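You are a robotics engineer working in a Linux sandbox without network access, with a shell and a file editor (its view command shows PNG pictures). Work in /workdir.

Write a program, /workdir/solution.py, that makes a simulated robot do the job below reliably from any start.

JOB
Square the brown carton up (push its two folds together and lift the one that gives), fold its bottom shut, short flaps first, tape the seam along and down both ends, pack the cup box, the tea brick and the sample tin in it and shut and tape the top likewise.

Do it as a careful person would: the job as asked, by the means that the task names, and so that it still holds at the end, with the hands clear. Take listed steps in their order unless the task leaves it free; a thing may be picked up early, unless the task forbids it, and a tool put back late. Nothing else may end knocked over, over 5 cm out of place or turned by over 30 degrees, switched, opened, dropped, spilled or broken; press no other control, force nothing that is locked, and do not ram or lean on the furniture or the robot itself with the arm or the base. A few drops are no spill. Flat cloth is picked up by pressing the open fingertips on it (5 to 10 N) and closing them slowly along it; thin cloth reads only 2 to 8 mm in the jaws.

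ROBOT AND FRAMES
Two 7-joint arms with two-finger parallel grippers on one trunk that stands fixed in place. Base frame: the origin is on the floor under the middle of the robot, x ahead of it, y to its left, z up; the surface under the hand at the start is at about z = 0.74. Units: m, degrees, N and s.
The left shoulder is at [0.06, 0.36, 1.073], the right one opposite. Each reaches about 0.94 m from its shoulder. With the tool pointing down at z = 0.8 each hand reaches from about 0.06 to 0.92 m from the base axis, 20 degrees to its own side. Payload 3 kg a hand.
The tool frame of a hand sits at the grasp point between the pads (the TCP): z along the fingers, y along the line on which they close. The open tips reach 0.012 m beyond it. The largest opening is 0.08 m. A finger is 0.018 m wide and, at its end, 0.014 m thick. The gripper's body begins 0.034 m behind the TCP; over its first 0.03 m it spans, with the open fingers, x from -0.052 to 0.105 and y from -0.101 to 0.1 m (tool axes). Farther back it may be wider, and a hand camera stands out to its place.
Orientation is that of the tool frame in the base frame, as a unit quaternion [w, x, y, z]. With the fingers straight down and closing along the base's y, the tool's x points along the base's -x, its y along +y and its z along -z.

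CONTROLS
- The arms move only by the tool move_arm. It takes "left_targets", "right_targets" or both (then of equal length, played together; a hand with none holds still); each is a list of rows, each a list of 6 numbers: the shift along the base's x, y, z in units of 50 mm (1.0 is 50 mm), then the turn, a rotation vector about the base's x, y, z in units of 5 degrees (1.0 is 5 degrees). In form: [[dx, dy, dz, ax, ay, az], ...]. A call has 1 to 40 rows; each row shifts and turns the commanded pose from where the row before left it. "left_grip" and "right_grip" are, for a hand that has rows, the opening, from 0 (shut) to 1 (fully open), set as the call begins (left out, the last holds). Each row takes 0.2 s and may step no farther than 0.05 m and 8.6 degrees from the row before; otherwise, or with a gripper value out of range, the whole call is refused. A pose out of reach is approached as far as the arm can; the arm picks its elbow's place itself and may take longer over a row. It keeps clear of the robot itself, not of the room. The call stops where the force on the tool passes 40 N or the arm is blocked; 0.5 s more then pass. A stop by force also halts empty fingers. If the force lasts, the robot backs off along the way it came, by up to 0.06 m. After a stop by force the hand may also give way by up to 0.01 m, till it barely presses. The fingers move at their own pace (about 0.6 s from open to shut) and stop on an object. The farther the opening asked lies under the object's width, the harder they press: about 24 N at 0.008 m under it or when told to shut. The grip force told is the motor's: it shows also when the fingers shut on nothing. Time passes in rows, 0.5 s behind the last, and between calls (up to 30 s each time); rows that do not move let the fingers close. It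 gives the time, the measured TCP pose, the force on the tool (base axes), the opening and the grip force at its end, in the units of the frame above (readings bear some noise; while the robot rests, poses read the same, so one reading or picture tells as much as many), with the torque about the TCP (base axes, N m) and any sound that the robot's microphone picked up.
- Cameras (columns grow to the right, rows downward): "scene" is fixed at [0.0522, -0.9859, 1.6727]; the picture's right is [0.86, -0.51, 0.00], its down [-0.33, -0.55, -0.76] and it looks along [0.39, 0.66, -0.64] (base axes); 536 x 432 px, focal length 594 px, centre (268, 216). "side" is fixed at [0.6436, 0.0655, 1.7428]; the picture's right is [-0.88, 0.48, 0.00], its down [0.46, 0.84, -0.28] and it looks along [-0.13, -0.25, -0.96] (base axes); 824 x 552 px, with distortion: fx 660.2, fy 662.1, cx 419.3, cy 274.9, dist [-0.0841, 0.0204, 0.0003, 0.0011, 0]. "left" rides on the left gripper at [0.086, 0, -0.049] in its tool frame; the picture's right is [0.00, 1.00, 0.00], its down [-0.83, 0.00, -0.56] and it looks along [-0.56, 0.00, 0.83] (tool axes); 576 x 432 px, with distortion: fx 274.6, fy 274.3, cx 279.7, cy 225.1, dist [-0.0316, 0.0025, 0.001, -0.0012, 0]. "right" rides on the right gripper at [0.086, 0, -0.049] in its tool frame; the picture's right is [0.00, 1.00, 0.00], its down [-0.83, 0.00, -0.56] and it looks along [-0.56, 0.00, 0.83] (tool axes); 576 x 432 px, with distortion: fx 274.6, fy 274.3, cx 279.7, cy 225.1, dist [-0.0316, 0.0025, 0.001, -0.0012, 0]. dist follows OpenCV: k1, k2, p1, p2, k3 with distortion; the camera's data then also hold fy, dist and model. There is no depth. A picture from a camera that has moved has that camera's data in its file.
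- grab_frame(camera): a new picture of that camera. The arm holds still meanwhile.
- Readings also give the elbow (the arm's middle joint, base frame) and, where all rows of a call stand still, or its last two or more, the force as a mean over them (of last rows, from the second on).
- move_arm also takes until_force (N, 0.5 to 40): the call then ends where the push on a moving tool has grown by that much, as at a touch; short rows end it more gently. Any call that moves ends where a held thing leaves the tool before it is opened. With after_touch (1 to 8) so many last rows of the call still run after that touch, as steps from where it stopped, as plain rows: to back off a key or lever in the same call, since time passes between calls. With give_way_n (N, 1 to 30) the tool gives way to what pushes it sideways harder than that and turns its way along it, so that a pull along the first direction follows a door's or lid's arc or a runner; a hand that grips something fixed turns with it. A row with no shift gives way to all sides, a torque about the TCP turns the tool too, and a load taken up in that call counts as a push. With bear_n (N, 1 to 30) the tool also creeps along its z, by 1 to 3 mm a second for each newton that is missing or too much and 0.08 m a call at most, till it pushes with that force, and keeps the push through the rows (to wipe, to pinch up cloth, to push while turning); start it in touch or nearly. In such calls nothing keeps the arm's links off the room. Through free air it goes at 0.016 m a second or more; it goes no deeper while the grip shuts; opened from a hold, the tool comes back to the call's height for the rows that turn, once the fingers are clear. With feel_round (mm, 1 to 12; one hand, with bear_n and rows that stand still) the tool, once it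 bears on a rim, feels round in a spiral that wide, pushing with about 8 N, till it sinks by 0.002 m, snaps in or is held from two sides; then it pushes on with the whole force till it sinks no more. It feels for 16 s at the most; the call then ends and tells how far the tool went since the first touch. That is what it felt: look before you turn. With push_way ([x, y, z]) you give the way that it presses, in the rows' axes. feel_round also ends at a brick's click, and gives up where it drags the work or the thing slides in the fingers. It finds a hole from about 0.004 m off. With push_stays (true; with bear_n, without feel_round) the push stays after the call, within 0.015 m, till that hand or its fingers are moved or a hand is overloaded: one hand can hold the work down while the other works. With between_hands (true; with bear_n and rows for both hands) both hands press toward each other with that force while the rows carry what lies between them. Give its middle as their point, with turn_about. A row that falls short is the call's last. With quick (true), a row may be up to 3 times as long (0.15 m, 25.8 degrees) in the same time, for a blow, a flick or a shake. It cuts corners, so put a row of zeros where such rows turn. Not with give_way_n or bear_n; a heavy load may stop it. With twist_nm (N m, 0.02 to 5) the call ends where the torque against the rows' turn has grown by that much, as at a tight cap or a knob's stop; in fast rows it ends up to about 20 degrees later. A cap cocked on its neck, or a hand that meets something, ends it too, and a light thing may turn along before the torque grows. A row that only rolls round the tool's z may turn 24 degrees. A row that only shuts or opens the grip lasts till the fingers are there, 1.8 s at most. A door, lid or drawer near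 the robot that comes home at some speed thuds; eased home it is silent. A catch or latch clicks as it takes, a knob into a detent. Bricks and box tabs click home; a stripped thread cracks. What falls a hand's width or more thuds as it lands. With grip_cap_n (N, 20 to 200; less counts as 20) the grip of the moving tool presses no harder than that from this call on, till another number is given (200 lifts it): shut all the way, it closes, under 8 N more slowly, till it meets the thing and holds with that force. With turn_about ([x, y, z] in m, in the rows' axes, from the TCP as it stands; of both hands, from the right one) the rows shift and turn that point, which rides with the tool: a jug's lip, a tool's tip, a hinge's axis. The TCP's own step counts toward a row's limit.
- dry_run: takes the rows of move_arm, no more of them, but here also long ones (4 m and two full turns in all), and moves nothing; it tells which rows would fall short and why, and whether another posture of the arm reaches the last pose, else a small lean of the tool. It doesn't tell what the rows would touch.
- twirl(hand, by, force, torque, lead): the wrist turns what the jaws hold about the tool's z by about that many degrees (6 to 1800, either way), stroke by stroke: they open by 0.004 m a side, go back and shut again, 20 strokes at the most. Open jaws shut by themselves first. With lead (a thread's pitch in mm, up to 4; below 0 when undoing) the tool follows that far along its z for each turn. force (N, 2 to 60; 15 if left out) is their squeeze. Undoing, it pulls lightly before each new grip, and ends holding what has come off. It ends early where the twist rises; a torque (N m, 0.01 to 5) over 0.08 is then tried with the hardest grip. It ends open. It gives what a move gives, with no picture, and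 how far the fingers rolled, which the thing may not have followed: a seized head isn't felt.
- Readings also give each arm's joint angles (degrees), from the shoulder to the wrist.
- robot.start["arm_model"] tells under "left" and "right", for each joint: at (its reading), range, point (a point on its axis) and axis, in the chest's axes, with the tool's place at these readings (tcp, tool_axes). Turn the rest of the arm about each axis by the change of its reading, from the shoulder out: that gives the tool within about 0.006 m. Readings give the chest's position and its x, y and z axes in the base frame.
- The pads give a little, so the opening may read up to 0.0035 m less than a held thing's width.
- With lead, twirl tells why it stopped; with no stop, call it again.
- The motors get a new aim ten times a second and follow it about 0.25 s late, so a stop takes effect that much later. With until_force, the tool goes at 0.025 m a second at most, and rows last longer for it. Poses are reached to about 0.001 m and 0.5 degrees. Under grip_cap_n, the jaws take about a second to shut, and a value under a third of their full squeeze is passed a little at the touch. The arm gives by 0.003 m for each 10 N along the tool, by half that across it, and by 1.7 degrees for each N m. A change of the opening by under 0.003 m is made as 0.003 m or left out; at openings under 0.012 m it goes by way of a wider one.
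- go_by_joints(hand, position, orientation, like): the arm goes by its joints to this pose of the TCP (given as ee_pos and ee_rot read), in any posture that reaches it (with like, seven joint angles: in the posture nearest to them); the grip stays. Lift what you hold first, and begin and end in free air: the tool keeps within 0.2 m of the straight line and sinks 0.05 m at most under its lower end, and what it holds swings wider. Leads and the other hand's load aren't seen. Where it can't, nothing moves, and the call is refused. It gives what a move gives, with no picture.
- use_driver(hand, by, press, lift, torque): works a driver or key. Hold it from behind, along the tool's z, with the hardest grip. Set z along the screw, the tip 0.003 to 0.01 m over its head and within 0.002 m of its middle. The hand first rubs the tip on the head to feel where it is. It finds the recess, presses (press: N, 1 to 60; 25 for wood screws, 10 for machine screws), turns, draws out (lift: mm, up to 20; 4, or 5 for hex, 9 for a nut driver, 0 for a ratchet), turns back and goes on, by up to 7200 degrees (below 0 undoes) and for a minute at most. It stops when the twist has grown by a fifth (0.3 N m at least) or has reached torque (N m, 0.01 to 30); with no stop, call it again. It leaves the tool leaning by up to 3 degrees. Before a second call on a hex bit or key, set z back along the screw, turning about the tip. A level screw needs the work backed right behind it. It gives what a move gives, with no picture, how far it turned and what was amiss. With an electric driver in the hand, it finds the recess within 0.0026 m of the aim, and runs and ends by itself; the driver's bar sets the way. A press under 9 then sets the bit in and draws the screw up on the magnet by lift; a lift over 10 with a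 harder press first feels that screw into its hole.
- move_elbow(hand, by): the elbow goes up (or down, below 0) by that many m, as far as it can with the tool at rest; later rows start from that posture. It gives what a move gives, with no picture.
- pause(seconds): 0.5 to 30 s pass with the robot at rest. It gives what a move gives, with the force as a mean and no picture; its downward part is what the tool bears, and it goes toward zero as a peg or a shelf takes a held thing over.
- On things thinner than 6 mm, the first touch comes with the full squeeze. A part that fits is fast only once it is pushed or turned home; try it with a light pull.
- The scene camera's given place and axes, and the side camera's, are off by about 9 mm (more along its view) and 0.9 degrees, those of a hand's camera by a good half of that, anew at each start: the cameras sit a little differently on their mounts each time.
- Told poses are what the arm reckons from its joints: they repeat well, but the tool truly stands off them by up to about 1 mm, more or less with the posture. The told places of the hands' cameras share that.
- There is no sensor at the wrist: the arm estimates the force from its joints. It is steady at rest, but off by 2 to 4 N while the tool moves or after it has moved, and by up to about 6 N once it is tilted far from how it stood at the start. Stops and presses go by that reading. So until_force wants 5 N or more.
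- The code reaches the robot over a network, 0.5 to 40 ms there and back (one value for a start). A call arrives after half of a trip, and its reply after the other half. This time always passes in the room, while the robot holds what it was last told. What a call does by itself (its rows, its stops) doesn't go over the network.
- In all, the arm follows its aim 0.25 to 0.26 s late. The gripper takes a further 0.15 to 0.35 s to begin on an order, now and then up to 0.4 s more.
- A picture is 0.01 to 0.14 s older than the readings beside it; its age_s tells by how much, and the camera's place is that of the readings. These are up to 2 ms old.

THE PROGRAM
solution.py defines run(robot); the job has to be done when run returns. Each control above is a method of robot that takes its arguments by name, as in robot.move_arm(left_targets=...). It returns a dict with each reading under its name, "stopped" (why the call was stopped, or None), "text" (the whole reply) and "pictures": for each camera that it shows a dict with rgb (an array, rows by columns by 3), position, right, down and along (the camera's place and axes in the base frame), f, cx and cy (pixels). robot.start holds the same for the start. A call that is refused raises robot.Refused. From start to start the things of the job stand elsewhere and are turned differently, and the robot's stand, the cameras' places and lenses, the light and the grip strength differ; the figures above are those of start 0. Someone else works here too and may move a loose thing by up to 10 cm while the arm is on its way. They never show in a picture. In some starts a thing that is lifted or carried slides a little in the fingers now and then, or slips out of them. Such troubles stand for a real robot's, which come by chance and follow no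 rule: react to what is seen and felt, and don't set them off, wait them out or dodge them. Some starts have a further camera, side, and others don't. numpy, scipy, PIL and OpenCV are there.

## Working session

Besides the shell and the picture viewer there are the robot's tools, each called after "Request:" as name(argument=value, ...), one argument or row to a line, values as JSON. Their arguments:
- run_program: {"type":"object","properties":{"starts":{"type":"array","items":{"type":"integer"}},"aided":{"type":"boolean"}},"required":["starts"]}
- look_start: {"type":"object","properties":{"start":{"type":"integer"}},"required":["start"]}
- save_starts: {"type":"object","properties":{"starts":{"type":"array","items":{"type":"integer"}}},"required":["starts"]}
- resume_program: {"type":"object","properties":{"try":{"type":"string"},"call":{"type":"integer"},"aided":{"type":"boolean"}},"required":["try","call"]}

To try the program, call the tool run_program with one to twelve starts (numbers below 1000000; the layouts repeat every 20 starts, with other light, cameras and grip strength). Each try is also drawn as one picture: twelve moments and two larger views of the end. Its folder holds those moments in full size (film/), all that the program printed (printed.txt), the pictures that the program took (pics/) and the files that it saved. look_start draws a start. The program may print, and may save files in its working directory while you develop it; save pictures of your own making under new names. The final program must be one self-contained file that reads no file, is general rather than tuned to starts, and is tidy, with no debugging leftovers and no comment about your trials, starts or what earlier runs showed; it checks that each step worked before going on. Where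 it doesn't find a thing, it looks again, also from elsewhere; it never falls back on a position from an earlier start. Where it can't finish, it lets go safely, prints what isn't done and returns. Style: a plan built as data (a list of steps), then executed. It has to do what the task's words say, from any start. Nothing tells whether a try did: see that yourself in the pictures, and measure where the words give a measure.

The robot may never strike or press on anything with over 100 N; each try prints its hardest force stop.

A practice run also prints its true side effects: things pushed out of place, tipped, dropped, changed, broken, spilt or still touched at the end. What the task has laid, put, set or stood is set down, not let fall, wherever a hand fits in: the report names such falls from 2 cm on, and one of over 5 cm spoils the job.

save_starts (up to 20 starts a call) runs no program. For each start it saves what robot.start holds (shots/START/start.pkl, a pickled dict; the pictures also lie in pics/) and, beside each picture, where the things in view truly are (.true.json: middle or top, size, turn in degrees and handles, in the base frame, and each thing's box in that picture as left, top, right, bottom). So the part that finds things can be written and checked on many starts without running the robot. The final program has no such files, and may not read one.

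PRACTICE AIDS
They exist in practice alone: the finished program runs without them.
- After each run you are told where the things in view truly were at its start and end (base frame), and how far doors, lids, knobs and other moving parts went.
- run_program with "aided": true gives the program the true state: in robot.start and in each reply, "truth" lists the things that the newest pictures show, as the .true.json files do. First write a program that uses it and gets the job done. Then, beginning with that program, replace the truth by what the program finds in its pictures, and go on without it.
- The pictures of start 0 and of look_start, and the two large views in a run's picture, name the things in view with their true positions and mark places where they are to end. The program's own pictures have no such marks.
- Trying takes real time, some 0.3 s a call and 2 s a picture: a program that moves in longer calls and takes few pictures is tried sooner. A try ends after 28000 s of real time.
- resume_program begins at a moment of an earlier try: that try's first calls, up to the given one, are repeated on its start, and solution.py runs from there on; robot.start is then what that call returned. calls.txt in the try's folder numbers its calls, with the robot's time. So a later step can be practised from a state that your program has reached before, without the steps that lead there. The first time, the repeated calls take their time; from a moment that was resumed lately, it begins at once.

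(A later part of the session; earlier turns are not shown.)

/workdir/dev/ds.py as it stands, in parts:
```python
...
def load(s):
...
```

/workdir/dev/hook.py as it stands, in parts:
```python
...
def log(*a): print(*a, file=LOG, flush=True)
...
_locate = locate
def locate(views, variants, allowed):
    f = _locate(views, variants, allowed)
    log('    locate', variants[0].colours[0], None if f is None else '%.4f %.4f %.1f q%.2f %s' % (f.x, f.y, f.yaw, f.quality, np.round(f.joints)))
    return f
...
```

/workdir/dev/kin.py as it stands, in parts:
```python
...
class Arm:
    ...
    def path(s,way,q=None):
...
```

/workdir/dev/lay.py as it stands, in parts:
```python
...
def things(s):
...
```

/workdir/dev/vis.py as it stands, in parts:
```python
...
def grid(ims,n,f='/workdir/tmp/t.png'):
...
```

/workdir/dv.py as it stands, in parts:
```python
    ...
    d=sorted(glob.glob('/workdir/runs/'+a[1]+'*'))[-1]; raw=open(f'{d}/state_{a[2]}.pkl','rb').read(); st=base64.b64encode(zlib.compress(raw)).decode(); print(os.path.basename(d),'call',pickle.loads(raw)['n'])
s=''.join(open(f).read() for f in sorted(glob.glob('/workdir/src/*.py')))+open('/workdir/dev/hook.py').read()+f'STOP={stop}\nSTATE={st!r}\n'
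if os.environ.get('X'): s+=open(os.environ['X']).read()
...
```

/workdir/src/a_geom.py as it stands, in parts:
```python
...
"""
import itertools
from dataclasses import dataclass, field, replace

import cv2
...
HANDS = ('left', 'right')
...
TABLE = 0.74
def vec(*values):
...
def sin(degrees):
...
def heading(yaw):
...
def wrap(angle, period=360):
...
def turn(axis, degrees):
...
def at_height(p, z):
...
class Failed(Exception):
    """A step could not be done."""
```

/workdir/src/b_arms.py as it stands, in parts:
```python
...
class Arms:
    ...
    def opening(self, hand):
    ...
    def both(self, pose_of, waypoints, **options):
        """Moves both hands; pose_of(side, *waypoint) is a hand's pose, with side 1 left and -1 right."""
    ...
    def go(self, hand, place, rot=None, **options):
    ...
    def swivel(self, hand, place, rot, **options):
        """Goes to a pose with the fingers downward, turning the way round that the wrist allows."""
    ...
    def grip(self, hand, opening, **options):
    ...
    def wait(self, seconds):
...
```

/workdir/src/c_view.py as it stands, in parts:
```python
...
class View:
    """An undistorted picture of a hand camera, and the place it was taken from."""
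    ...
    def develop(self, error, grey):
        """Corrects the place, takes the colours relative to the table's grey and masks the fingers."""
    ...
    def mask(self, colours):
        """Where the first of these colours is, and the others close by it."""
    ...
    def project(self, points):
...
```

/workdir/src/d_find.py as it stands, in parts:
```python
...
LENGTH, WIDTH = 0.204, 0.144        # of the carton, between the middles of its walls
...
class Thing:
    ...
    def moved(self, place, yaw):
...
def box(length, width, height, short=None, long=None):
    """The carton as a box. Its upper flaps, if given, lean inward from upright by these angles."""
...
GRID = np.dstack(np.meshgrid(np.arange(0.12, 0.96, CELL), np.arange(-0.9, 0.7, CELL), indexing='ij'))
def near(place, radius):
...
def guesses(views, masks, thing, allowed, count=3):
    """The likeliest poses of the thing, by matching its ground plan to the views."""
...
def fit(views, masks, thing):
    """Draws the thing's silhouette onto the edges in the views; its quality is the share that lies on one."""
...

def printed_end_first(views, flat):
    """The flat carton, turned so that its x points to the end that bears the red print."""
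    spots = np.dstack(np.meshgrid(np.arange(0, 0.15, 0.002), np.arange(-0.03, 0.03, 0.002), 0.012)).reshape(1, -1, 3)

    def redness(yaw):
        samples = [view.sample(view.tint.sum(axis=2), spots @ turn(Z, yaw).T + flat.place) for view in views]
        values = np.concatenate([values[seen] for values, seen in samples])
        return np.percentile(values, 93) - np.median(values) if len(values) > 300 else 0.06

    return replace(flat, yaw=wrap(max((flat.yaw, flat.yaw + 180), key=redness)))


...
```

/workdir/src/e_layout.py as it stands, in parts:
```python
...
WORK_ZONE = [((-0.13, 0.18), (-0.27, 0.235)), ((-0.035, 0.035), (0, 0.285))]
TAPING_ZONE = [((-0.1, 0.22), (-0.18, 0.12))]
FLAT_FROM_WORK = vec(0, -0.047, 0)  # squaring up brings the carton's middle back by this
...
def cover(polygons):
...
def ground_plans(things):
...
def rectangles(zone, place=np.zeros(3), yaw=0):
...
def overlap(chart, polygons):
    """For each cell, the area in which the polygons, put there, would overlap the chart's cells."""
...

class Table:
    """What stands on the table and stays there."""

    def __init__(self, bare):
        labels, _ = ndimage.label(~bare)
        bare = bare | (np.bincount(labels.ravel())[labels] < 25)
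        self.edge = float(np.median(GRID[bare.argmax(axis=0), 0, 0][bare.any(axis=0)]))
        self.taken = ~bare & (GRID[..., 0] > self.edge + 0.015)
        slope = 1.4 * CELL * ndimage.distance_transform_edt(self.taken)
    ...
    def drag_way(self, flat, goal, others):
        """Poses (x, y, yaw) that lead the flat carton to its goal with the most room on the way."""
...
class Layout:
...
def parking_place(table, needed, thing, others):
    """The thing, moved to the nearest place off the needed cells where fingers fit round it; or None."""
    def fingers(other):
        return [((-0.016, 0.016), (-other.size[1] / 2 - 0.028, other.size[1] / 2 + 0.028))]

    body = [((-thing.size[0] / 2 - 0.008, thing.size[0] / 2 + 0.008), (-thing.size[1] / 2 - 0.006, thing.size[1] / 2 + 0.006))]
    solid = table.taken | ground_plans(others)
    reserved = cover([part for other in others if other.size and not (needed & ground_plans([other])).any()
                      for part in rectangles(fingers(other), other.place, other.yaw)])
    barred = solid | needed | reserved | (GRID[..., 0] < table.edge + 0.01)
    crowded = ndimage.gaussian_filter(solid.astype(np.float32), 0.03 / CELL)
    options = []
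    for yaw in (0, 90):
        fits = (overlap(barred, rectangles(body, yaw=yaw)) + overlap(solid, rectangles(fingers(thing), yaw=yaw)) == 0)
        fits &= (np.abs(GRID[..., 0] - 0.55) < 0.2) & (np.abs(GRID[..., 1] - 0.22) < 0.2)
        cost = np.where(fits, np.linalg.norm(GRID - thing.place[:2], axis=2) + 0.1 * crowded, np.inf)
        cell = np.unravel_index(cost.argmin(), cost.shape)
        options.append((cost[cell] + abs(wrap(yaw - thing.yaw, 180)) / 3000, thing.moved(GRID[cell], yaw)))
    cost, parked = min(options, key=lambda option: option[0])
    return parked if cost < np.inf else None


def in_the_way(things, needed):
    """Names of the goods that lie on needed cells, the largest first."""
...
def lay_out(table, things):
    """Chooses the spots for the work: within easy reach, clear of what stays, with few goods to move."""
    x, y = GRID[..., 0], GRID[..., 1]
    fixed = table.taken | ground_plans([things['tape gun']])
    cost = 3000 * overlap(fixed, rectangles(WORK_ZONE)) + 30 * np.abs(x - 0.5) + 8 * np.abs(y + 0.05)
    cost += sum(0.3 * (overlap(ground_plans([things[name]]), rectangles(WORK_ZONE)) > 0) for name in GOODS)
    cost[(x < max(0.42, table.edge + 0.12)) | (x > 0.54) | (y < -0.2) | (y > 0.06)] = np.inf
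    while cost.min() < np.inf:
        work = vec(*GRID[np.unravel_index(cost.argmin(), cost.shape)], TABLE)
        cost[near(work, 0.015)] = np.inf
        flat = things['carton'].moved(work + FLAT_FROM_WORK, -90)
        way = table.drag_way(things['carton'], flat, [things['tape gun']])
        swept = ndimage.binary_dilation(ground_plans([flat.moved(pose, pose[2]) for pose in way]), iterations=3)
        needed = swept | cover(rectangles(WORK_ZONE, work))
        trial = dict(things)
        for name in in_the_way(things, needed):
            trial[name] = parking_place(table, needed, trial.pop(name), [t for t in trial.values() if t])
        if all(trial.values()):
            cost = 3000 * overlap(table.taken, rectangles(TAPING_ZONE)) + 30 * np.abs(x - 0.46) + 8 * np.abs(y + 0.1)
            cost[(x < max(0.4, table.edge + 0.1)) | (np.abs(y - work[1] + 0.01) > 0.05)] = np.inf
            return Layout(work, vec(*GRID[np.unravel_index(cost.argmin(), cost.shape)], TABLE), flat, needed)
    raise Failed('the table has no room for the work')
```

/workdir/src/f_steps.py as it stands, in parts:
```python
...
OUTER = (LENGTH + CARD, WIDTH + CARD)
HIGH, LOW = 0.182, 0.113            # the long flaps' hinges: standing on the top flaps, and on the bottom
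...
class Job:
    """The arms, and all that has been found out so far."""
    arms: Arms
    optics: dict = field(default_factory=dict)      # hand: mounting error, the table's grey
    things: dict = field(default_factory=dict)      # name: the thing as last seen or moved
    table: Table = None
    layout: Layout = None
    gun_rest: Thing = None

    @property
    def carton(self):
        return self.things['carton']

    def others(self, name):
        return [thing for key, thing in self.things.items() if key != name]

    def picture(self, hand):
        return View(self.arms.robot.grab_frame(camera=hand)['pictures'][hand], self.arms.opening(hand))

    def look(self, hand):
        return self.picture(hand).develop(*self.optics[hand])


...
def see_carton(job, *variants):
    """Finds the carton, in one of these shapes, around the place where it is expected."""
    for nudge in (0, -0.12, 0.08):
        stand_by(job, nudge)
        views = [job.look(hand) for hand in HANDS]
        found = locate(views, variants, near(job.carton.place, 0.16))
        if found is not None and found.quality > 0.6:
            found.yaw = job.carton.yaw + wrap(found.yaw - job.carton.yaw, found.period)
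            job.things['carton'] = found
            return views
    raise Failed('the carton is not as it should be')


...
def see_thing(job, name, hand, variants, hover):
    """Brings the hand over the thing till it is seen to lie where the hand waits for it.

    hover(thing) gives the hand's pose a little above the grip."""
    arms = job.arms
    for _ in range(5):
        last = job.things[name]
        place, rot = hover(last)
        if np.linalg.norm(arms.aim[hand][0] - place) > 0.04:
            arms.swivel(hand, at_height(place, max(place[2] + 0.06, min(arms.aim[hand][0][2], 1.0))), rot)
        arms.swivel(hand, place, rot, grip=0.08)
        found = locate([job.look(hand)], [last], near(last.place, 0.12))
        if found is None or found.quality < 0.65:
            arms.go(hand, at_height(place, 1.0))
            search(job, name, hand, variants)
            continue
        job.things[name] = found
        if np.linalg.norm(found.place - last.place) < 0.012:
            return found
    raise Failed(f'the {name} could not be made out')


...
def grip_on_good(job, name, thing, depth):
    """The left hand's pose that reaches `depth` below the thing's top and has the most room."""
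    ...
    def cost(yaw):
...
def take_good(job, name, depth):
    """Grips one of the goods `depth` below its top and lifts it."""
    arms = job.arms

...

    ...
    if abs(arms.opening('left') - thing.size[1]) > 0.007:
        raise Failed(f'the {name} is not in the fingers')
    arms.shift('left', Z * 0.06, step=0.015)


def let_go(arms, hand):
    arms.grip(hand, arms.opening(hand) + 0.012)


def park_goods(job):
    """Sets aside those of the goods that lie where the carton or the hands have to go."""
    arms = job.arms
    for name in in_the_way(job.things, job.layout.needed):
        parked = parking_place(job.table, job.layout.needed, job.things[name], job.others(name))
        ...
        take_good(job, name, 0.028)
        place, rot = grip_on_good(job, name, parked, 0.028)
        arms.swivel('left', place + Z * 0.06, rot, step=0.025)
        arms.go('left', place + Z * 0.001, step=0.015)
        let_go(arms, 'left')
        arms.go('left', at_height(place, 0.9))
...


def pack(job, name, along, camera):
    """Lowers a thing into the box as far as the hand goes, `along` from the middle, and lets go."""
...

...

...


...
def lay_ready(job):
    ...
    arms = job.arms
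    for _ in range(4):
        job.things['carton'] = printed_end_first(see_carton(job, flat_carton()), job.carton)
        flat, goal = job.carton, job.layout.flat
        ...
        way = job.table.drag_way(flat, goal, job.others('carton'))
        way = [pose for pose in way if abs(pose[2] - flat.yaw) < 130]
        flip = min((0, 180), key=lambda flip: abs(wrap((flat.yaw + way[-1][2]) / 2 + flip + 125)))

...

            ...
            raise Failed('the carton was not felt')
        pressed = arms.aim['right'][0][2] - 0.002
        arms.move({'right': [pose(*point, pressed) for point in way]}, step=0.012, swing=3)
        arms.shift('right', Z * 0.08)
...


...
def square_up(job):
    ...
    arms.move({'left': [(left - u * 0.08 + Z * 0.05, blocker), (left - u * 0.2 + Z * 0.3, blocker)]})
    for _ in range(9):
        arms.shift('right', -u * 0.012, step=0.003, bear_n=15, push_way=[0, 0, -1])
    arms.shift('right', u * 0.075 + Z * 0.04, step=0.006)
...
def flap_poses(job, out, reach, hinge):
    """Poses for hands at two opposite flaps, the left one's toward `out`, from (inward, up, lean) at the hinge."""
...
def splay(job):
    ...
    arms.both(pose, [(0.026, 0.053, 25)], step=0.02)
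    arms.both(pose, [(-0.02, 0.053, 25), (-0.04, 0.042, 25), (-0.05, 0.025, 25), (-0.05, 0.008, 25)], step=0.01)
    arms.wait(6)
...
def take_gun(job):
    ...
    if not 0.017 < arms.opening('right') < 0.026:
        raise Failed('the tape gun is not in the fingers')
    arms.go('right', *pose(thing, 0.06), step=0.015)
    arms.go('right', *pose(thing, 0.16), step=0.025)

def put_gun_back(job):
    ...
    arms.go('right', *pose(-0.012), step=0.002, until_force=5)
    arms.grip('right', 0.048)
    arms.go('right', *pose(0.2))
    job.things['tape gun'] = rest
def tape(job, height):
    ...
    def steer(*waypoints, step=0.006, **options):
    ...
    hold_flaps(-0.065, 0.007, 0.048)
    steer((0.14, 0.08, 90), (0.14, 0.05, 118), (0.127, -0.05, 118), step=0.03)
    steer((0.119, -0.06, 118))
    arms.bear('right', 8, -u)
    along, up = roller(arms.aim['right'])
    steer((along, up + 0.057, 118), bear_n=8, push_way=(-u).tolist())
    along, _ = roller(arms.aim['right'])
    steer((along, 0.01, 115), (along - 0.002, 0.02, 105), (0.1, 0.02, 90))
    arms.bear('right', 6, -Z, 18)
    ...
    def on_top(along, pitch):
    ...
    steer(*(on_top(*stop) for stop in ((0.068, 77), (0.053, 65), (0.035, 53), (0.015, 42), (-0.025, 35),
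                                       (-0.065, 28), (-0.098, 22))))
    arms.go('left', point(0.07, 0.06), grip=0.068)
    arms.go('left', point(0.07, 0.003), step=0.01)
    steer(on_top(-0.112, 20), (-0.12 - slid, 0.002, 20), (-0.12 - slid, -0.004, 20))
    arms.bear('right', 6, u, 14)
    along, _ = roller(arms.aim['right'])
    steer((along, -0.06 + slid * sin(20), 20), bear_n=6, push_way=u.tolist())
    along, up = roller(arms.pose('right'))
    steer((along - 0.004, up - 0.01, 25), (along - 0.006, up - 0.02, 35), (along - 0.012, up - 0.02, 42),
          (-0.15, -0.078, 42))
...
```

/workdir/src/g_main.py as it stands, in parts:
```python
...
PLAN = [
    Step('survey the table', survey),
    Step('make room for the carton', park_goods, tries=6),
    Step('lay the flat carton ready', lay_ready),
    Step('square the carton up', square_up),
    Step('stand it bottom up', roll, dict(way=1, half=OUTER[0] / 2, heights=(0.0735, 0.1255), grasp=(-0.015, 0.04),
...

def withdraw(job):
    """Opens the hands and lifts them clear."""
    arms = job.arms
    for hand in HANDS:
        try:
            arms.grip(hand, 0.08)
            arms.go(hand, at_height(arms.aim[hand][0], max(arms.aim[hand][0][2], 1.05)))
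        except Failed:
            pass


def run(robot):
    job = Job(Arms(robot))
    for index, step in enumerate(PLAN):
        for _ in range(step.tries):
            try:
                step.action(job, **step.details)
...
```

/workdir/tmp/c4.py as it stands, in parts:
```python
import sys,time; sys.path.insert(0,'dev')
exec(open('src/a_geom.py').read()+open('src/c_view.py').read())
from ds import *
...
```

```bash
cd /workdir; python3 - <<'EOF'
p='src/e_layout.py'; s=open(p).read()
s=s.replace("TAPING_ZONE = [((-0.1, 0.22), (-0.18, 0.12))]","TAPING_ZONE = [((-0.1, 0.19), (-0.16, 0.13))]")
a=s.index("        flat = things['carton'].moved(work + FLAT_FROM_WORK")
s=s[:a]+'''        taping_cost = 3000 * overlap(table.taken, rectangles(TAPING_ZONE)) + 30 * np.abs(x - 0.49) + 15 * np.abs(y + 0.03)
        taping_cost[(x < max(0.425, table.edge + 0.1)) | (np.abs(y - work[1] - 0.03) > 0.075)] = np.inf
        taping = cheapest(taping_cost)
        flat = things['carton'].moved(work + FLAT_FROM_WORK, -90)
        way = table.drag_way(things['carton'], flat, [things['tape gun']])
        swept = ndimage.binary_dilation(ground_plans([flat.moved(pose, pose[2]) for pose in way]), iterations=3)
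        needed = swept | cover(rectangles(WORK_ZONE, work) + rectangles(TAPING_ZONE, taping))
        trial = dict(things)
        for name in in_the_way(things, needed):
            trial[name] = parking_place(table, needed, trial.pop(name), [t for t in trial.values() if t])
        if all(trial.values()):
            return Layout(work, taping, flat, needed)
    raise Failed('the table has no room for the work')


'''
s=s.replace("work = vec(*GRID[np.unravel_index(cost.argmin(), cost.shape)], TABLE)","work = cheapest(cost)")
s=s.replace('''class Table:''','''def cheapest(cost):
    return vec(*GRID[np.unravel_index(cost.argmin(), cost.shape)], TABLE)


class Table:''')
s=s.replace('''        cell = np.unravel_index(cost.argmin(), cost.shape)
        options.append((cost[cell] + abs(wrap(yaw - thing.yaw, 180)) / 3000, thing.moved(GRID[cell], yaw)))''','''        options.append((cost.min() + abs(wrap(yaw - thing.yaw, 180)) / 3000, thing.moved(cheapest(cost), yaw)))''')
open(p,'w').write(s)

p='src/f_steps.py'; s=open(p).read()
s=s.replace("    gun_rest: Thing = None\n","    gun_rest: Thing = None\n    held: str = None                                # name of the thing in a hand\n")
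s=s.replace('''        raise Failed(f'the {name} is not in the fingers')
    arms.shift''','''        raise Failed(f'the {name} is not in the fingers')
    job.held = name
    arms.shift''')
s=s.replace('''def let_go(arms, hand):
    arms.grip(hand, arms.opening(hand) + 0.012)
''','''def let_go(job):
    job.held = None
    job.arms.grip('left', job.arms.opening('left') + 0.012)


def set_down(job, thing):
    """Sets the held one of the goods on the table, to lie like `thing`."""
    arms, name = job.arms, job.held
    place, rot = grip_on_good(job, name, thing, 0.028)
    arms.swivel('left', at_height(place, max(place[2] + 0.06, arms.aim['left'][0][2])), rot, step=0.025)
    arms.go('left', place + Z * 0.022, step=0.02)
    arms.go('left', place - Z * 0.003, step=0.003, until_force=6)
    let_go(job)
    arms.go('left', at_height(place, 0.9))
    job.things[name] = thing
''')
a=s.index("        place, rot = grip_on_good(job, name, parked, 0.028)"); b=s.index("def pack(")
s=s[:a]+"        set_down(job, parked)\n\n\n"+s[b:]
s=s.replace('''goes."""
    arms = job.arms
    for name in in_the''','XX').replace('''have to go."""
    arms = job.arms
    for name in in_the''','''have to go."""
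    for name in in_the''')
s=s.replace("let_go(arms, 'left')","let_go(job)")
s=s.replace('''    for _ in range(4):
        job.things['carton'] = printed''','''    for _ in range(9):
        job.things['carton'] = printed''')
s=s.replace("abs(pose[2] - flat.yaw) < 130]","abs(pose[2] - flat.yaw) < 55]").replace("arms.aim['right'][0][2] - 0.002\n","arms.aim['right'][0][2] - 0.003\n")
s=s.replace('''        raise Failed('the tape gun is not in the fingers')
''','''        raise Failed('the tape gun is not in the fingers')
    job.held = 'tape gun'
''')
s=s.replace('''    arms.grip('right', 0.048)
    arms.go('right', *pose(0.2))''','''    job.held = None
    arms.grip('right', 0.048)
    arms.go('right', *pose(0.2))''')
s=s.replace("(0.14, 0.05, 118), (0.127, -0.05, 118)","(0.135, 0.04, 100), (0.127, -0.05, 100)").replace("steer((0.119, -0.06, 118))","steer((0.119, -0.06, 100))").replace("up + 0.057, 118)","up + 0.057, 100)").replace("steer((along, 0.01, 115), (along - 0.002, 0.02, 105), (0.1, 0.02, 90))","steer((along, 0.01, 100), (along - 0.002, 0.02, 96), (0.1, 0.02, 90))")
s=s.replace("(-0.065, 28), (-0.098, 22))","(-0.065, 29), (-0.098, 26))").replace("on_top(-0.112, 20), (-0.12 - slid, 0.002, 20), (-0.12 - slid, -0.004, 20)","on_top(-0.112, 25), (-0.12 - slid, 0.002, 25), (-0.12 - slid, -0.004, 25)").replace("slid * sin(20), 20)","slid * sin(25), 25)").replace("up - 0.01, 25)","up - 0.01, 28)")
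open(p,'w').write(s)

p='src/g_main.py'; s=open(p).read()
s=s.replace("yaw=30","yaw=27")
a=s.index("def withdraw"); b=s.index("def run(")
s=s[:a]+'''def withdraw(job):
    """Lifts the hands clear, puts back what one of them holds, and opens them."""
    arms = job.arms
    for hand in HANDS:
        with suppress(Failed):
            if job.held is None:
                arms.grip(hand, min(arms.opening(hand) + 0.012, 0.08))
            arms.go(hand, at_height(arms.aim[hand][0], np.clip(arms.aim[hand][0][2] + 0.12, 1.0, 1.2)), step=0.025)
    with suppress(Failed):
        if job.held == 'tape gun':
            put_gun_back(job)
        elif job.held:
            set_down(job, job.things[job.held])


'''+s[b:]
s=s.replace('''                withdraw(job)
''','''                if isinstance(trouble, Slipped):
                    job.held = None
                withdraw(job)
''')
open(p,'w').write(s)
p='src/a_geom.py'; s=open(p).read()
s=s.replace("import itertools\n","import itertools\nfrom contextlib import suppress\n")
open(p,'w').write(s)
EOF
cat > tmp/x1.py <<'EOF'
def splay(job):
    arms = job.arms
    pose = flap_poses(job, heading(job.carton.yaw + 90), WIDTH / 2, LOW)
    arms.both(pose, [(-0.03, 0.18, 25), (0.026, 0.11, 25)], grip=0.032)
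    arms.both(pose, [(0.026, 0.053, 25)], step=0.02)
    for p in [(0.01,0.053,25),(0.0,0.053,25),(-0.007,0.053,25),(-0.014,0.053,25),(-0.02, 0.053, 25),(-0.03,0.048,25), (-0.04, 0.042, 25), (-0.05, 0.025, 25), (-0.05, 0.008, 25)]:
        arms.both(pose, [p], step=0.005)
        job.look('left') if p[0]==-0.007 else 0
    arms.wait(6)
    arms.both(pose, [(-0.05, 0.09, 25), (-0.08, 0.18, 25)])
    see_carton(job, box(*OUTER, LOW, short=0, long=-55))
PLAN[13].action=splay
EOF
X=tmp/x1.py ./dv.py 99 047_start24 13
```

```text
047_start24 call 227
```

Request:
resume_program(
  try="047_start24",
  call=227,
  aided=true,
)

```text
start 24: the program ran to its end; ended at 423 s after 27 calls; force stops 0; side effects: none; picture: runs/048_start24/film.png
truly, at the start (base frame, m): brown carton middle [0.436, -0.173, 0.742], turned -62.0 degrees; cup box middle [0.354, 0.088, 0.762], turned -161.0 degrees; brown carton inside top [0.392, -0.196, 0.813], turned -62.0 degrees; tea brick middle [0.478, 0.023, 0.753], turned 61.0 degrees; sample tin middle [0.589, 0.126, 0.762], turned 29.0 degrees; brown carton back wall middle [0.501, -0.296, 0.751], turned to 178.0 degrees (shut 90.0, open 0.0); brown carton back bottom flap middle [0.421, -0.339, 0.751], turned to 0.0 degrees (shut 90.0, open 0.0); brown carton back top flap middle [0.582, -0.253, 0.751], turned to 0.0 degrees (shut 90.0, open 0.0); brown carton left wall middle [0.421, -0.146, 0.748], turned to 2.0 degrees (shut 90.0, open 0.0); brown carton front bottom flap middle [0.355, -0.216, 0.742], turned to 0.0 degrees (shut 90.0, open 0.0); brown carton front top flap middle [0.516, -0.13, 0.742], turned to 0.0 degrees (shut 90.0, open 0.0); brown carton left bottom flap middle [0.344,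 -0.187, 0.748], turned to 0.0 degrees (shut 90.0, open 0.0); brown carton left top flap middle [0.499, -0.105, 0.748], turned to 0.0 degrees (shut 90.0, open 0.0); small caddy middle [0.523, 0.265, 0.765], turned 90.0 degrees; clay lid rest middle [0.37, 0.275, 0.753], turned 90.0 degrees; celadon cup middle [0.445, 0.32, 0.755], turned 90.0 degrees
truly, at the end (base frame, m): brown carton middle [0.506, -0.147, 0.797], turned -180.0 degrees; cup box middle [0.401, 0.196, 0.762], turned 180.0 degrees; brown carton inside top [0.505, -0.076, 0.748], turned -180.0 degrees; tea brick middle [0.63, 0.195, 0.753], turned 0.0 degrees; sample tin middle [0.712, 0.197, 0.762], turned 88.0 degrees; brown carton front top flap middle [0.506, -0.177, 0.873], turned to -56.5 degrees (shut 90.0, open 0.0); brown carton back top flap middle [0.498, 0.026, 0.873], turned to -56.9 degrees (shut 90.0, open 0.0); brown carton left top flap middle [0.603, -0.075, 0.885], turned to 0.8 degrees (shut 90.0, open 0.0); brown carton right top flap middle [0.4, -0.076, 0.885], turned to -0.0 degrees (shut 90.0, open 0.0); brown carton back wall middle [0.499, -0.004, 0.797], turned to 92.7 degrees (shut 90.0, open 0.0); leaflet middle [0.84, -0.271, 0.873], turned -96.0 degrees; brown carton left wall middle [0.604, -0.075, 0.797], turned to 87.3 degrees (shut 90.0, open 0.0)
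truly, parts that move: brown carton back wall turns from 90 (shut) to 0 (open) degrees: 178 at the start, 45 to 178 on the way, 92.7 at the end; brown carton back bottom flap turns from 90 (shut) to 0 (open) degrees: 0 at the start, 0 to 90.4 on the way, 90.1 at the end; brown carton back top flap turns from 90 (shut) to 0 (open) degrees: 0 at the start, -98.1 to 1.6 on the way, -56.9 at the end; brown carton left wall turns from 90 (shut) to 0 (open) degrees: 2 at the start, 2 to 135 on the way, 87.3 at the end; brown carton front bottom flap turns from 90 (shut) to 0 (open) degrees: 0 at the start, 0 to 90.3 on the way, 90.2 at the end; brown carton front top flap turns from 90 (shut) to 0 (open) degrees: 0 at the start, -97.4 to 2.5 on the way, -56.5 at the end; brown carton left bottom flap turns from 90 (shut) to 0 (open) degrees: 0 at the start, 0 to 150.1 on the way, 89.9 at the end; brown carton left top flap turns from 90 (shut) to 0 (open) degrees: 0 at the start, 0 to 0.8 on the way, 0.8 at the end
open its top: the carton is not as it should be
Not done: open its top; pack the cup box; pack the sample tin; pack the tea brick; fold the short top flaps; fold the long top flaps; set it for taping; tape the top
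```

```bash
cd /workdir; cat > lg.sh <<'EOF'
#!/bin/bash
# lg.sh RUN [STEP] : overview, or the details of one step
f=$(ls -d /workdir/runs/$1* | tail -1)/log.txt
if [ -z "$2" ]; then grep -E "^STEP|SEE|FAILED|layout|^END|Error" $f | sed 's/np.float64//g; s/array//g; s/ cpu.*//' | cut -c1-150
else awk -v s="$2" '/^STEP/{c=($2==s)} c' $f | sed "s/np.float64//g; s/array//g; s/move //; $([ -z "$3" ] && echo 's/ q\[[^]]*\]//g')" | grep -v " pic " | tr -s ' ' | cut -c1-190; fi
EOF
chmod +x lg.sh; ./lg.sh 048 13; python3 tile.py 048 3 0.7 'pics/2[3-9]*_left' 'pics/2[3-9]*_right' 'pics/3*'; ls runs/048*/pics | tail
```

```text
STEP 13 open its top call 227 t=389
 .228 391s l[ 0.503 -0.031 0.963] F[ 0 -1 1] g32 r[ 0.503 -0.122 0.963] F[0 0 1] g32 bbf=90 fbf=90 lbf=90 rbf=90 rw=87
 .229 392s l[ 0.503 -0.031 0.906] F[ 1 -1 2] g32 r[ 0.503 -0.122 0.906] F[ 1 -1 2] g32 
 .230 393s l[ 0.503 -0.016 0.905] F[ 0 -4 1] g32 r[ 0.503 -0.138 0.906] F[0 3 1] g32 btf=-8 ftf=-8
 .231 394s l[ 0.503 -0.006 0.905] F[-1 -6 2] g32 r[ 0.503 -0.147 0.906] F[1 5 1] g32 btf=-15 ftf=-15
 .232 395s l[0.503 0. 0.905] F[ 0 -6 1] g32 r[ 0.503 -0.154 0.906] F[0 5 1] g32 btf=-19 ftf=-21
 .234 396s l[0.503 0.008 0.906] F[ 0 -6 1] g32 r[ 0.503 -0.16 0.907] F[0 5 2] g32 btf=-24 ftf=-26
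 .235 397s l[0.502 0.013 0.907] F[ 2 -9 4] g32 r[ 0.503 -0.165 0.906] F[0 8 3] g32 btf=-28 ftf=-30
 .236 398s l[0.503 0.023 0.902] F[-1 -8 5] g32 r[ 0.503 -0.176 0.902] F[1 7 3] g32 btf=-43 ftf=-44
 .237 399s l[0.503 0.033 0.896] F[ 0 -7 5] g32 r[ 0.503 -0.186 0.896] F[3 6 5] g32 btf=-56 ftf=-57
 .238 401s l[0.503 0.044 0.879] F[ 0 -5 6] g32 r[ 0.503 -0.197 0.879] F[0 4 4] g32 btf=-79 ftf=-79
 .239 402s l[0.504 0.045 0.863] F[-1 -2 7] g32 r[ 0.503 -0.198 0.862] F[0 1 7] g32 btf=-97 ftf=-97
 .240 408s paus l[0.504 0.045 0.862] F[-1 -2 6] g32 r[ 0.503 -0.198 0.862] F[0 1 6] g32 
 .241 410s l[0.503 0.075 1.032] F[ 0 -1 1] g32 r[ 0.504 -0.229 1.033] F[ 2 -1 1] g32 btf=-56 ftf=-56
 .242 412s l[0.53 0.116 1.172] F[0 0 1] g80 r[ 0.528 -0.269 1.172] F[-1 -2 -1] g80 
 locate card 0.4744 -0.0464 92.6 q0.52 [ 2. -2. -60. 25. -43.]
 .245 414s l[0.425 0.116 1.172] F[ 1 -1 0] g80 r[ 0.424 -0.27 1.173] F[-1 0 0] g80 
 locate card 0.5322 -0.1090 92.5 q0.44 [ 1. -57. -117. -47. 25.]
 .248 417s l[0.599 0.117 1.173] F[-1 1 1] g80 r[ 0.599 -0.27 1.173] F[-1 0 0] g80 
 locate card 0.4754 -0.0459 91.4 q0.50 [ 0. -3. -57. 26. -47.]
 SEE carton 0.503 -0.077 0.3 q0.00 [0] err (([ 0.9, -1.3]), (0.1)) btf=-56 ftf=-56 rw=87 cpu 1.9
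 FAILED the carton is not as it should be
 .251 420s l[0.601 0.117 1.172] F[0 0 2] g80 
 .252 420s l[0.601 0.117 1.198] F[-2 0 1] g80 
 .253 422s r[ 0.6 -0.27 1.173] F[0 0 0] g80 
 .254 423s r[ 0.6 -0.27 1.2 ] F[0 0 0] g80 
END call 254 423.1 bbf=90 btf=-56 fbf=90 ftf=-56 lbf=89 rbf=89 rw=87
/workdir/runs/048_start24 8
284_right.json
284_right.png
286_left.json
286_left.png
287_right.json
287_right.png
289_left.json
289_left.png
290_right.json
290_right.png
```

```bash
cd /workdir; python3 - <<'EOF'
p='src/d_find.py'; s=open(p).read()
a=s.index("def locate("); b=s.index("def printed_end_first")
s=s[:a]+'''def locate(views, variants, allowed, expected=None):
    """The variant and pose that suit the views best, looked for on the allowed cells; or None."""
    masks = [view.mask(variants[0].colours) for view in views]
    starts = [guess for thing in variants for guess in guesses(views, masks, thing, allowed)]
    if expected is not None:
        starts += [replace(guess, yaw=expected.yaw) for guess in starts]
        starts += [thing.moved(expected.place, expected.yaw) for thing in variants]
    return max((fit(views, masks, start) for start in starts), key=lambda thing: thing.quality, default=None)


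'''+s[b:]
open(p,'w').write(s)
p='src/f_steps.py'; s=open(p).read()
s=s.replace("near(job.carton.place, 0.16))","near(job.carton.place, 0.16), job.carton)")
s=s.replace("near(last.place, 0.12))","near(last.place, 0.12), last)")
s=s.replace("(-0.05, 0.008, 25)], step=0.01)","(-0.05, 0.008, 25)], step=0.005)")
open(p,'w').write(s)
p='dev/hook.py'; s=open(p).read()
s=s.replace("def locate(views, variants, allowed):\n    f = _locate(views, variants, allowed)","def locate(views, variants, *a):\n    f = _locate(views, variants, *a)")
open(p,'w').write(s)
EOF
./dv.py 99 047_start24 13
```

```text
047_start24 call 227
```

Request:
resume_program(
  try="047_start24",
  call=227,
  aided=true,
)

```text
start 24: the program crashed; ended at 676 s after 137 calls; force stops 0; side effects: sample tin was let fall 4 cm into its place; picture: runs/049_start24/film.png
truly, at the start (base frame, m): brown carton middle [0.436, -0.173, 0.742], turned -62.0 degrees; cup box middle [0.354, 0.088, 0.762], turned -161.0 degrees; brown carton inside top [0.392, -0.196, 0.813], turned -62.0 degrees; tea brick middle [0.478, 0.023, 0.753], turned 61.0 degrees; sample tin middle [0.589, 0.126, 0.762], turned 29.0 degrees; brown carton back wall middle [0.501, -0.296, 0.751], turned to 178.0 degrees (shut 90.0, open 0.0); brown carton back bottom flap middle [0.421, -0.339, 0.751], turned to 0.0 degrees (shut 90.0, open 0.0); brown carton back top flap middle [0.582, -0.253, 0.751], turned to 0.0 degrees (shut 90.0, open 0.0); brown carton left wall middle [0.421, -0.146, 0.748], turned to 2.0 degrees (shut 90.0, open 0.0); brown carton front bottom flap middle [0.355, -0.216, 0.742], turned to 0.0 degrees (shut 90.0, open 0.0); brown carton front top flap middle [0.516, -0.13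, 0.742], turned to 0.0 degrees (shut 90.0, open 0.0); brown carton left bottom flap middle [0.344, -0.187, 0.748], turned to 0.0 degrees (shut 90.0, open 0.0); brown carton left top flap middle [0.499, -0.105, 0.748], turned to 0.0 degrees (shut 90.0, open 0.0); small caddy middle [0.523, 0.265, 0.765], turned 90.0 degrees; clay lid rest middle [0.37, 0.275, 0.753], turned 90.0 degrees; celadon cup middle [0.445, 0.32, 0.755], turned 90.0 degrees
truly, at the end (base frame, m): brown carton middle [0.498, -0.162, 0.797], turned -153.0 degrees; cup box middle [0.502, -0.083, 0.769], turned 27.0 degrees; brown carton inside top [0.465, -0.099, 0.748], turned -153.0 degrees; tea brick middle [0.465, -0.102, 0.804], turned 117.0 degrees; brown carton front top flap middle [0.482, -0.131, 0.853], turned to 90.3 degrees (shut 90.0, open 0.0); brown carton back top flap middle [0.444, -0.069, 0.853], turned to 90.3 degrees (shut 90.0, open 0.0); brown carton left top flap middle [0.522, -0.071, 0.849], turned to 90.0 degrees (shut 90.0, open 0.0); brown carton right top flap middle [0.403, -0.129, 0.849], turned to 90.0 degrees (shut 90.0, open 0.0); brown carton back wall middle [0.427, -0.037, 0.797], turned to 92.5 degrees (shut 90.0, open 0.0); brown carton left wall middle [0.553, -0.053, 0.797], turned to 87.5 degrees (shut 90.0, open 0.0); brown carton right wall middle [0.372, -0.146, 0.797], turned to 87.5 degrees (shut 90.0, open 0.0); small caddy middle [0.523, 0.265, 0.765], turned 90.0 degrees
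truly, parts that move: brown carton back wall turns from 90 (shut) to 0 (open) degrees: 178 at the start, 92.4 to 178 on the way, 92.5 at the end; brown carton back bottom flap turns from 90 (shut) to 0 (open) degrees: 0 at the start, 0 to 90.2 on the way, 90 at the end; brown carton back top flap turns from 90 (shut) to 0 (open) degrees: 0 at the start, -97.4 to 90.3 on the way, 90.3 at the end; brown carton left wall turns from 90 (shut) to 0 (open) degrees: 2 at the start, 2 to 87.6 on the way, 87.5 at the end; brown carton front bottom flap turns from 90 (shut) to 0 (open) degrees: 0 at the start, 0 to 90.3 on the way, 90 at the end; brown carton front top flap turns from 90 (shut) to 0 (open) degrees: 0 at the start, -97.8 to 90.3 on the way, 90.3 at the end; brown carton left bottom flap turns from 90 (shut) to 0 (open) degrees: 0 at the start, 0 to 90 on the way, 89.7 at the end; brown carton left top flap turns from 90 (shut) to 0 (open) degrees: 0 at the start, -1.5 to 143.9 on the way, 90 at the end
pack the sample tin: the left hand fell short of its aim
pack the sample tin: the left hand fell short of its aim
All steps are done.
Traceback (most recent call last):
  File "solution.py", line 1450, in run
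    log('END call', P.n, P.last['clock'], angles(P.truth))
                         ~~~~~~^^^^^^^^^
KeyError: 'clock'
```

```bash
cd /workdir; sed -i "s/P.last\['clock'\]/P.last.get('clock')/" dev/hook.py; ./lg.sh 049; ./lg.sh 049 15 q | head -32; ./lg.sh 049 20 | sed -n 14,40p
```

```text
STEP 13 open its top call 227 t=389
  SEE carton 0.502 -0.081 0.4 q0.92 [ -2. -57. -56.   1.  -0.] err (([ 0.8, -1.9]), (0.4)) btf=-56 ftf=-56 rw=87
STEP 14 pack the cup box call 235 t=407
  SEE cup box q0.83 err [0.  0.5] 0.3 tilt 0
STEP 15 pack the sample tin call 247 t=433
  FAILED the left hand fell short of its aim
STEP 15 pack the sample tin call 258 t=445
  FAILED the left hand fell short of its aim
STEP 15 pack the sample tin call 269 t=458
  SEE sample tin q0.66 err [ 0.9 -2. ] 82.0 tilt 0
STEP 16 pack the tea brick call 281 t=482
  SEE tea brick q0.92 err [-0.7  0.5] 0.5 tilt 0
STEP 17 fold the short top flaps call 293 t=508
  SEE carton 0.503 -0.081 -0.1 q0.93 [ -2. -58. -57.  -1.  -2.] err (([ 0.8, -1.9]), (-0.1)) btf=-56 ftf=-56 rw=87
  SEE carton 0.503 -0.081 -1.9 q0.94 [ -2. -57. -57.] err (([-0.2, -1.9]), (0.1)) btf=-56 ftf=-56 ltf=86 rtf=86 rw=87
STEP 18 fold the long top flaps call 307 t=542
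  SEE carton 0.504 -0.087 -1.7 q0.89 [-2. 57. 57.] err (([-0.3, -2.7]), (0.2)) btf=44 ftf=46 ltf=88 rtf=88 rw=87
STEP 19 set it for taping call 316 t=570
  SEE carton 0.461 -0.102 27.8 q0.84 [-1. 43. 45.] err (([-0.9, -1.5]), (0.6)) btf=44 ftf=46 ltf=88 rtf=88 rw=87
STEP 20 tape the top call 325 t=584
  SEE tape gun q0.92 err [-1.5  0.1] 0.2 tilt 0
  SEE carton 0.463 -0.101 28.6 q0.84 [0.] err (([ 0.1, -1.9]), (1.4)) btf=90 ftf=90 ltf=90 rtf=90 rw=87
STEP 15 pack the sample tin call 247 t=433
 .248 435s l[0.713 0.195 1. ] F[ 0 -1 1] g64 q[ 8 26 7 94 -3 60 -14] 
 .249 436s l[0.714 0.195 0.828] F[0 0 2] g80 q[ 9 40 6 98 -5 42 -13] 
 locate green 0.7132 0.1947 -9.7 q0.60 []
 .251 438s l[0.714 0.196 0.999] F[1 0 0] g80 q[ 8 26 7 94 -3 60 -14] 
 .252 440s l[0.663 0.23 1.096] F[0 0 2] g80 q[ 10 21 7 85 -12 89 -26] 
 .254 441s l[0.734 0.303 1.099] F[1 1 2] g80 q[ 4 55 5 27 -5 121 -42] 
 FAILED the left hand fell short of its aim
 .255 442s l[0.734 0.302 1.098] F[1 0 2] g80 q[ 4 55 5 27 -5 121 -42] 
 .256 443s l[0.733 0.303 1.102] F[0 1 1] g80 q[ 4 55 5 27 -5 121 -42] 
 .257 444s r[ 0.529 -0.269 1.173] F[-1 -1 1] g80 q[ 9 -13 1 117 2 80 -80] 
 .258 445s r[ 0.529 -0.269 1.2 ] F[ 1 0 -1] g80 q[ 9 -13 1 113 2 84 -80] 
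STEP 15 pack the sample tin call 258 t=445
 .259 448s l[0.713 0.196 0.999] F[1 0 1] g80 q[ 14 26 1 94 0 61 -16] 
 .260 449s l[0.713 0.196 0.828] F[1 0 1] g80 q[ 13 40 1 98 -1 43 -16] 
 locate green 0.7124 0.1957 28.7 q0.55 []
 .262 451s l[0.713 0.196 0.999] F[0 0 1] g80 q[ 13 25 2 94 -1 61 -16] 
 .263 452s l[0.662 0.23 1.097] F[1 1 1] g80 q[ 14 21 1 85 -11 89 -28] 
 .265 454s l[0.733 0.304 1.1 ] F[-1 0 3] g80 q[ 5 55 1 26 -3 121 -42] 
 FAILED the left hand fell short of its aim
 .266 456s l[0.732 0.302 1.099] F[0 1 1] g80 q[ 5 55 1 26 -3 121 -42] 
 .267 456s l[0.732 0.303 1.102] F[-1 0 2] g80 q[ 5 55 1 27 -3 121 -42] 
 .268 458s r[ 0.529 -0.269 1.2 ] F[ 0 0 -1] g80 q[ 9 -13 1 113 2 84 -80] 
 .269 458s r[ 0.529 -0.269 1.199] F[0 0 0] g80 q[ 9 -13 1 113 2 84 -80] 
STEP 15 pack the sample tin call 269 t=458
 .270 460s l[0.712 0.196 1. ] F[1 0 1] g80 q[ 15 25 -1 94 0 60 -16] 
 .271 462s l[0.712 0.196 0.829] F[ 0 -1 1] g80 q[ 14 40 0 98 0 42 -16] 
 locate green 0.7129 0.1950 -10.0 q0.66 []
 SEE sample tin q0.66 err [ 0.9 -2. ] 82.0 tilt 0
 .273 463s l[0.713 0.195 0.829] F[0 0 1] g73 q[ 14 40 0 98 0 42 -16] 
 .274 464s l[0.713 0.195 0.783] F[0 1 0] g73 q[ 14 45 0 96 0 39 -16] 
 .275 466s l[0.713 0.195 0.784] F[0 1 1] g54 q[ 14 45 0 97 0 39 -16] 
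 .337 604s l[ 0.404 -0.133 0.892] F[1 0 4] g76 btf=56 ftf=52
 .338 606s l[ 0.404 -0.133 0.867] F[ 1 -1 12] g47 btf=90 ftf=90 ltf=90
 .339 610s r[ 0.631 -0.013 0.984] F[ 2 1 -2] g22 
 .340 611s r[ 0.624 -0.017 0.974] F[ 2 3 -2] g22 
 .341 614s r[ 0.619 -0.019 0.974] F[ 4 4 -2] g22 
 .342 617s r[ 0.618 -0.019 1.03 ] F[ 6 4 -4] g22 rip 
 .343 620s r[ 0.579 -0.04 1.063] F[ 2 3 -3] g22 
 .344 624s r[ 0.579 -0.039 1.053] F[1 2 2] g22 rip 
 .345 625s r[ 0.564 -0.048 1.055] F[1 4 1] g22 rip 
 .346 628s l[0.43 0.108 1.025] F[ 0 -1 1] g48 
 .347 636s r[ 0.37 -0.149 1.015] F[2 3 1] g22 rip, rip, rip, rip 
 .348 642s r[ 0.237 -0.22 0.975] F[2 3 3] g22 rip, rip, rip 
 .349 644s l[ 0.523 -0.069 0.915] F[0 1 2] g68 
 .350 646s l[ 0.522 -0.07 0.866] F[-6 4 19] g68 
 .351 648s r[ 0.216 -0.231 0.962] F[ 1 2 -3] g22 
 .352 651s r[ 0.224 -0.227 0.962] F[-4 -1 -4] g22 rip 
 .353 653s r[ 0.224 -0.227 0.906] F[-5 -2 -3] g22 rip, snap, rip 
 .354 656s r[ 0.228 -0.226 0.927] F[ 2 2 -4] g22 
 .355 658s r[ 0.235 -0.222 1.061] F[ 0 2 -2] g22 snap 
 .356 660s r[ 0.385 -0.426 1.121] F[ 0 3 -4] g22 
 .357 662s l[ 0.523 -0.069 1.026] F[0 0 0] g68 
 .358 667s r[ 0.483 -0.556 0.789] F[ 0 0 -4] g22 
 .359 670s r[ 0.483 -0.555 0.769] F[-1 1 -2] g22 stopped in row 12 (right hand): the force on the tool change 
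 .360 671s r[ 0.483 -0.556 0.769] F[0 0 0] g48 
 .361 673s r[ 0.481 -0.556 0.969] F[0 1 0] g48 
 .362 676s l[0.488 0.091 1.173] F[0 1 0] g80 r[ 0.488 -0.294 1.173] F[ 1 -1 0] g80 
 locate card 0.4626 -0.1014 28.6 q0.84 [0.]
```

View /workdir/runs/049_start24/film.png

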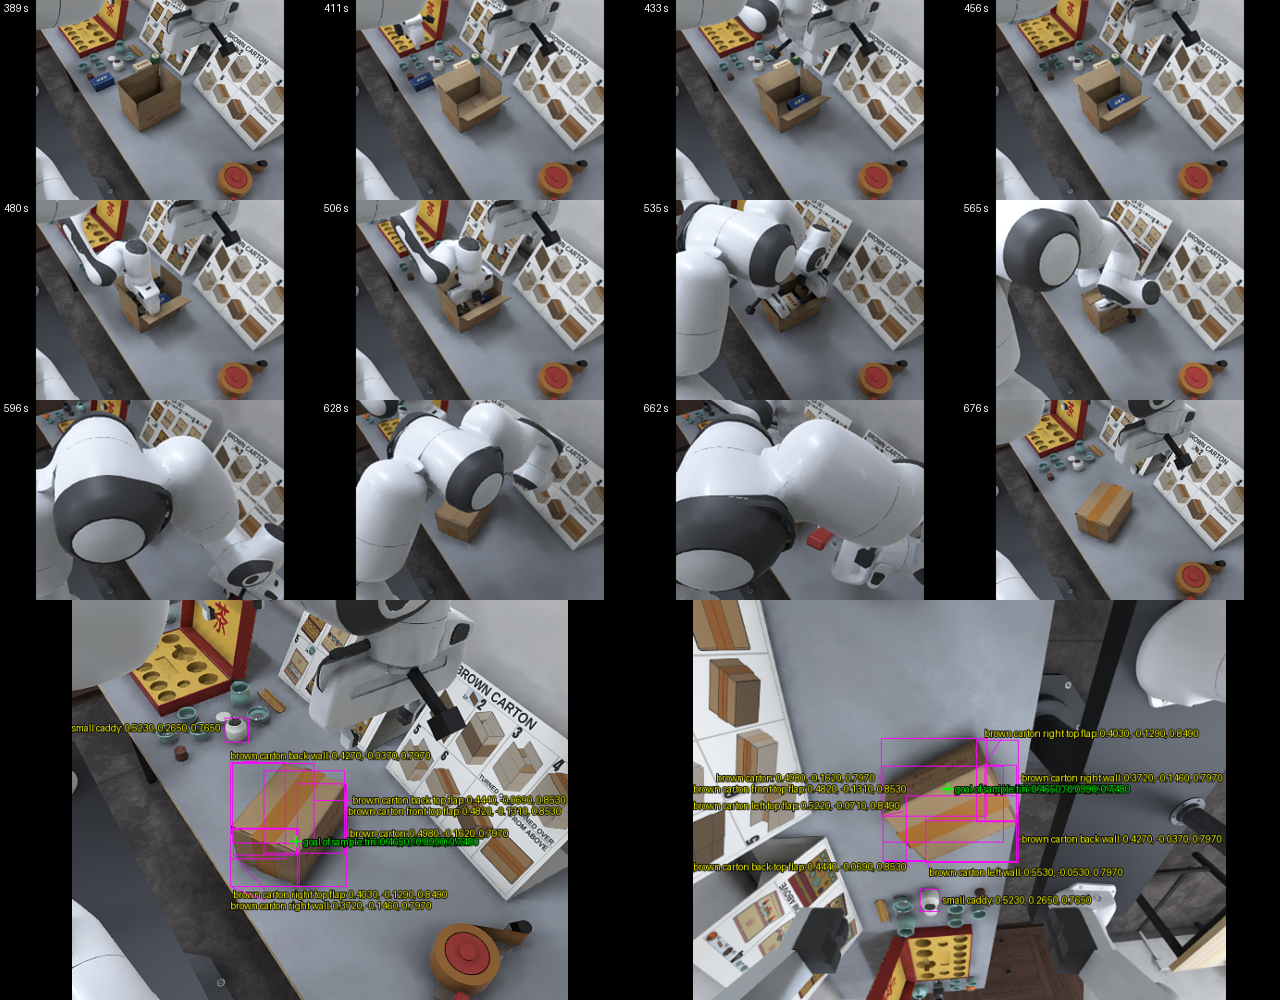

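```bash
cd /workdir; cat > dev/rv.py <<'EOF'
# helpers to look at pictures of a run
exec(open('/workdir/dev/vis.py').read())
import glob,json
def rundir(r): return sorted(glob.glob('/workdir/runs/'+r+'*'))[-1]
def state(r,i=None):
    d=rundir(r); f=f'{d}/state_{i}.pkl' if i is not None else sorted(glob.glob(d+'/state_*.pkl'))[-1]
    return pickle.load(open(f,'rb'))
def pics(r): return [f[:-4] for f in sorted(glob.glob(rundir(r)+'/pics/*.png'),key=lambda f:int(os.path.basename(f).split('_')[0])) if f.endswith(('left.png','right.png'))]
def rview(f,opt,opening=0.08):
    p=json.load(open(f+'.json')); p['rgb']=cv2.imread(f+'.png')[:,:,::-1]
    return View(p,opening).develop(*opt[f.split('_')[-1]])
def unfold(v,c,yaw,H,img=None):
    s,w=np.meshgrid(np.arange(-0.2,0.2,0.0007),np.arange(-0.06,0.06,0.0007)); e=0.1037
    P=np.dstack([np.clip(s,-e,e),w,H+0.002-np.maximum(np.abs(s)-e,0)])@turn(Z,yaw).T+vec(c[0],c[1],TABLE)
    im=cv2.remap(v.rgb if img is None else img,v.project(P).astype(np.float32),None,cv2.INTER_LINEAR)
    for k in (-0.05,0,):
        for sg in(1,-1): im[:8,int((sg*(e-k)+0.2)/0.0007)]=255
    return im
EOF
python3 - <<'EOF'
exec(open('/workdir/dev/rv.py').read())
o=state('049')['rest']['optics']; F=pics('049'); print(json.load(open(F[-1]+'.json')).keys())
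ims=[unfold(rview(f,o),(0.4626,-0.1014),28.6,LOW) for f in F[-2:]]
F=[f for f in pics('047_start24') if os.path.basename(f)[:3] in('230','231')]
ims+=[unfold(rview(f,o),(0.461,-0.101),31,HIGH) for f in F]
grid(ims,2)
EOF
./lg.sh 049 15 | tail -7; ./lg.sh 049 14 | tail -6;  ./lg.sh 049 16 | tail -5
```

```text
dict_keys(['position', 'right', 'down', 'along', 'f', 'cx', 'cy', 'fy', 'dist', 'model', 'age_s'])
 .275 466s l[0.713 0.195 0.784] F[0 1 1] g54 
 .276 468s l[0.713 0.196 0.844] F[-1 1 1] g54 
 .277 469s l[0.713 0.196 0.985] F[0 0 0] g54 
 .278 476s l[ 0.474 -0.081 0.87 ] F[ 0 -1 1] g54 
 .279 477s l[ 0.457 -0.082 0.827] F[-2 0 11] g54 btf=-71 ftf=-73
 .280 480s l[ 0.457 -0.083 0.83 ] F[-1 0 4] g66 btf=-63 ftf=-67
 .281 482s l[ 0.474 -0.082 1.019] F[ 1 -1 0] g66 btf=-56 ftf=-56
 .242 418s l[0.403 0.196 0.843] F[0 0 0] g53 
 .243 420s l[0.402 0.196 0.984] F[ 0 0 -1] g53 
 .244 426s l[ 0.542 -0.081 0.87 ] F[ 0 0 -1] g53 
 .245 428s l[ 0.542 -0.082 0.827] F[ 0 0 10] g53 btf=-70 ftf=-73
 .246 430s l[ 0.543 -0.082 0.83 ] F[0 1 4] g64 btf=-63 ftf=-67
 .247 433s l[ 0.541 -0.08 1.019] F[0 0 0] g64 btf=-56 ftf=-56
 .289 494s l[0.63 0.195 0.986] F[ 0 0 -1] g52 
 .290 500s l[ 0.503 -0.082 0.87 ] F[0 0 0] g52 
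 .291 504s l[ 0.502 -0.082 0.822] F[ 1 0 -1] g52 rtf=-3
 .292 506s l[ 0.502 -0.082 0.822] F[0 0 0] g64 
 .293 508s l[ 0.503 -0.082 1.02 ] F[ 0 -1 0] g64 
```

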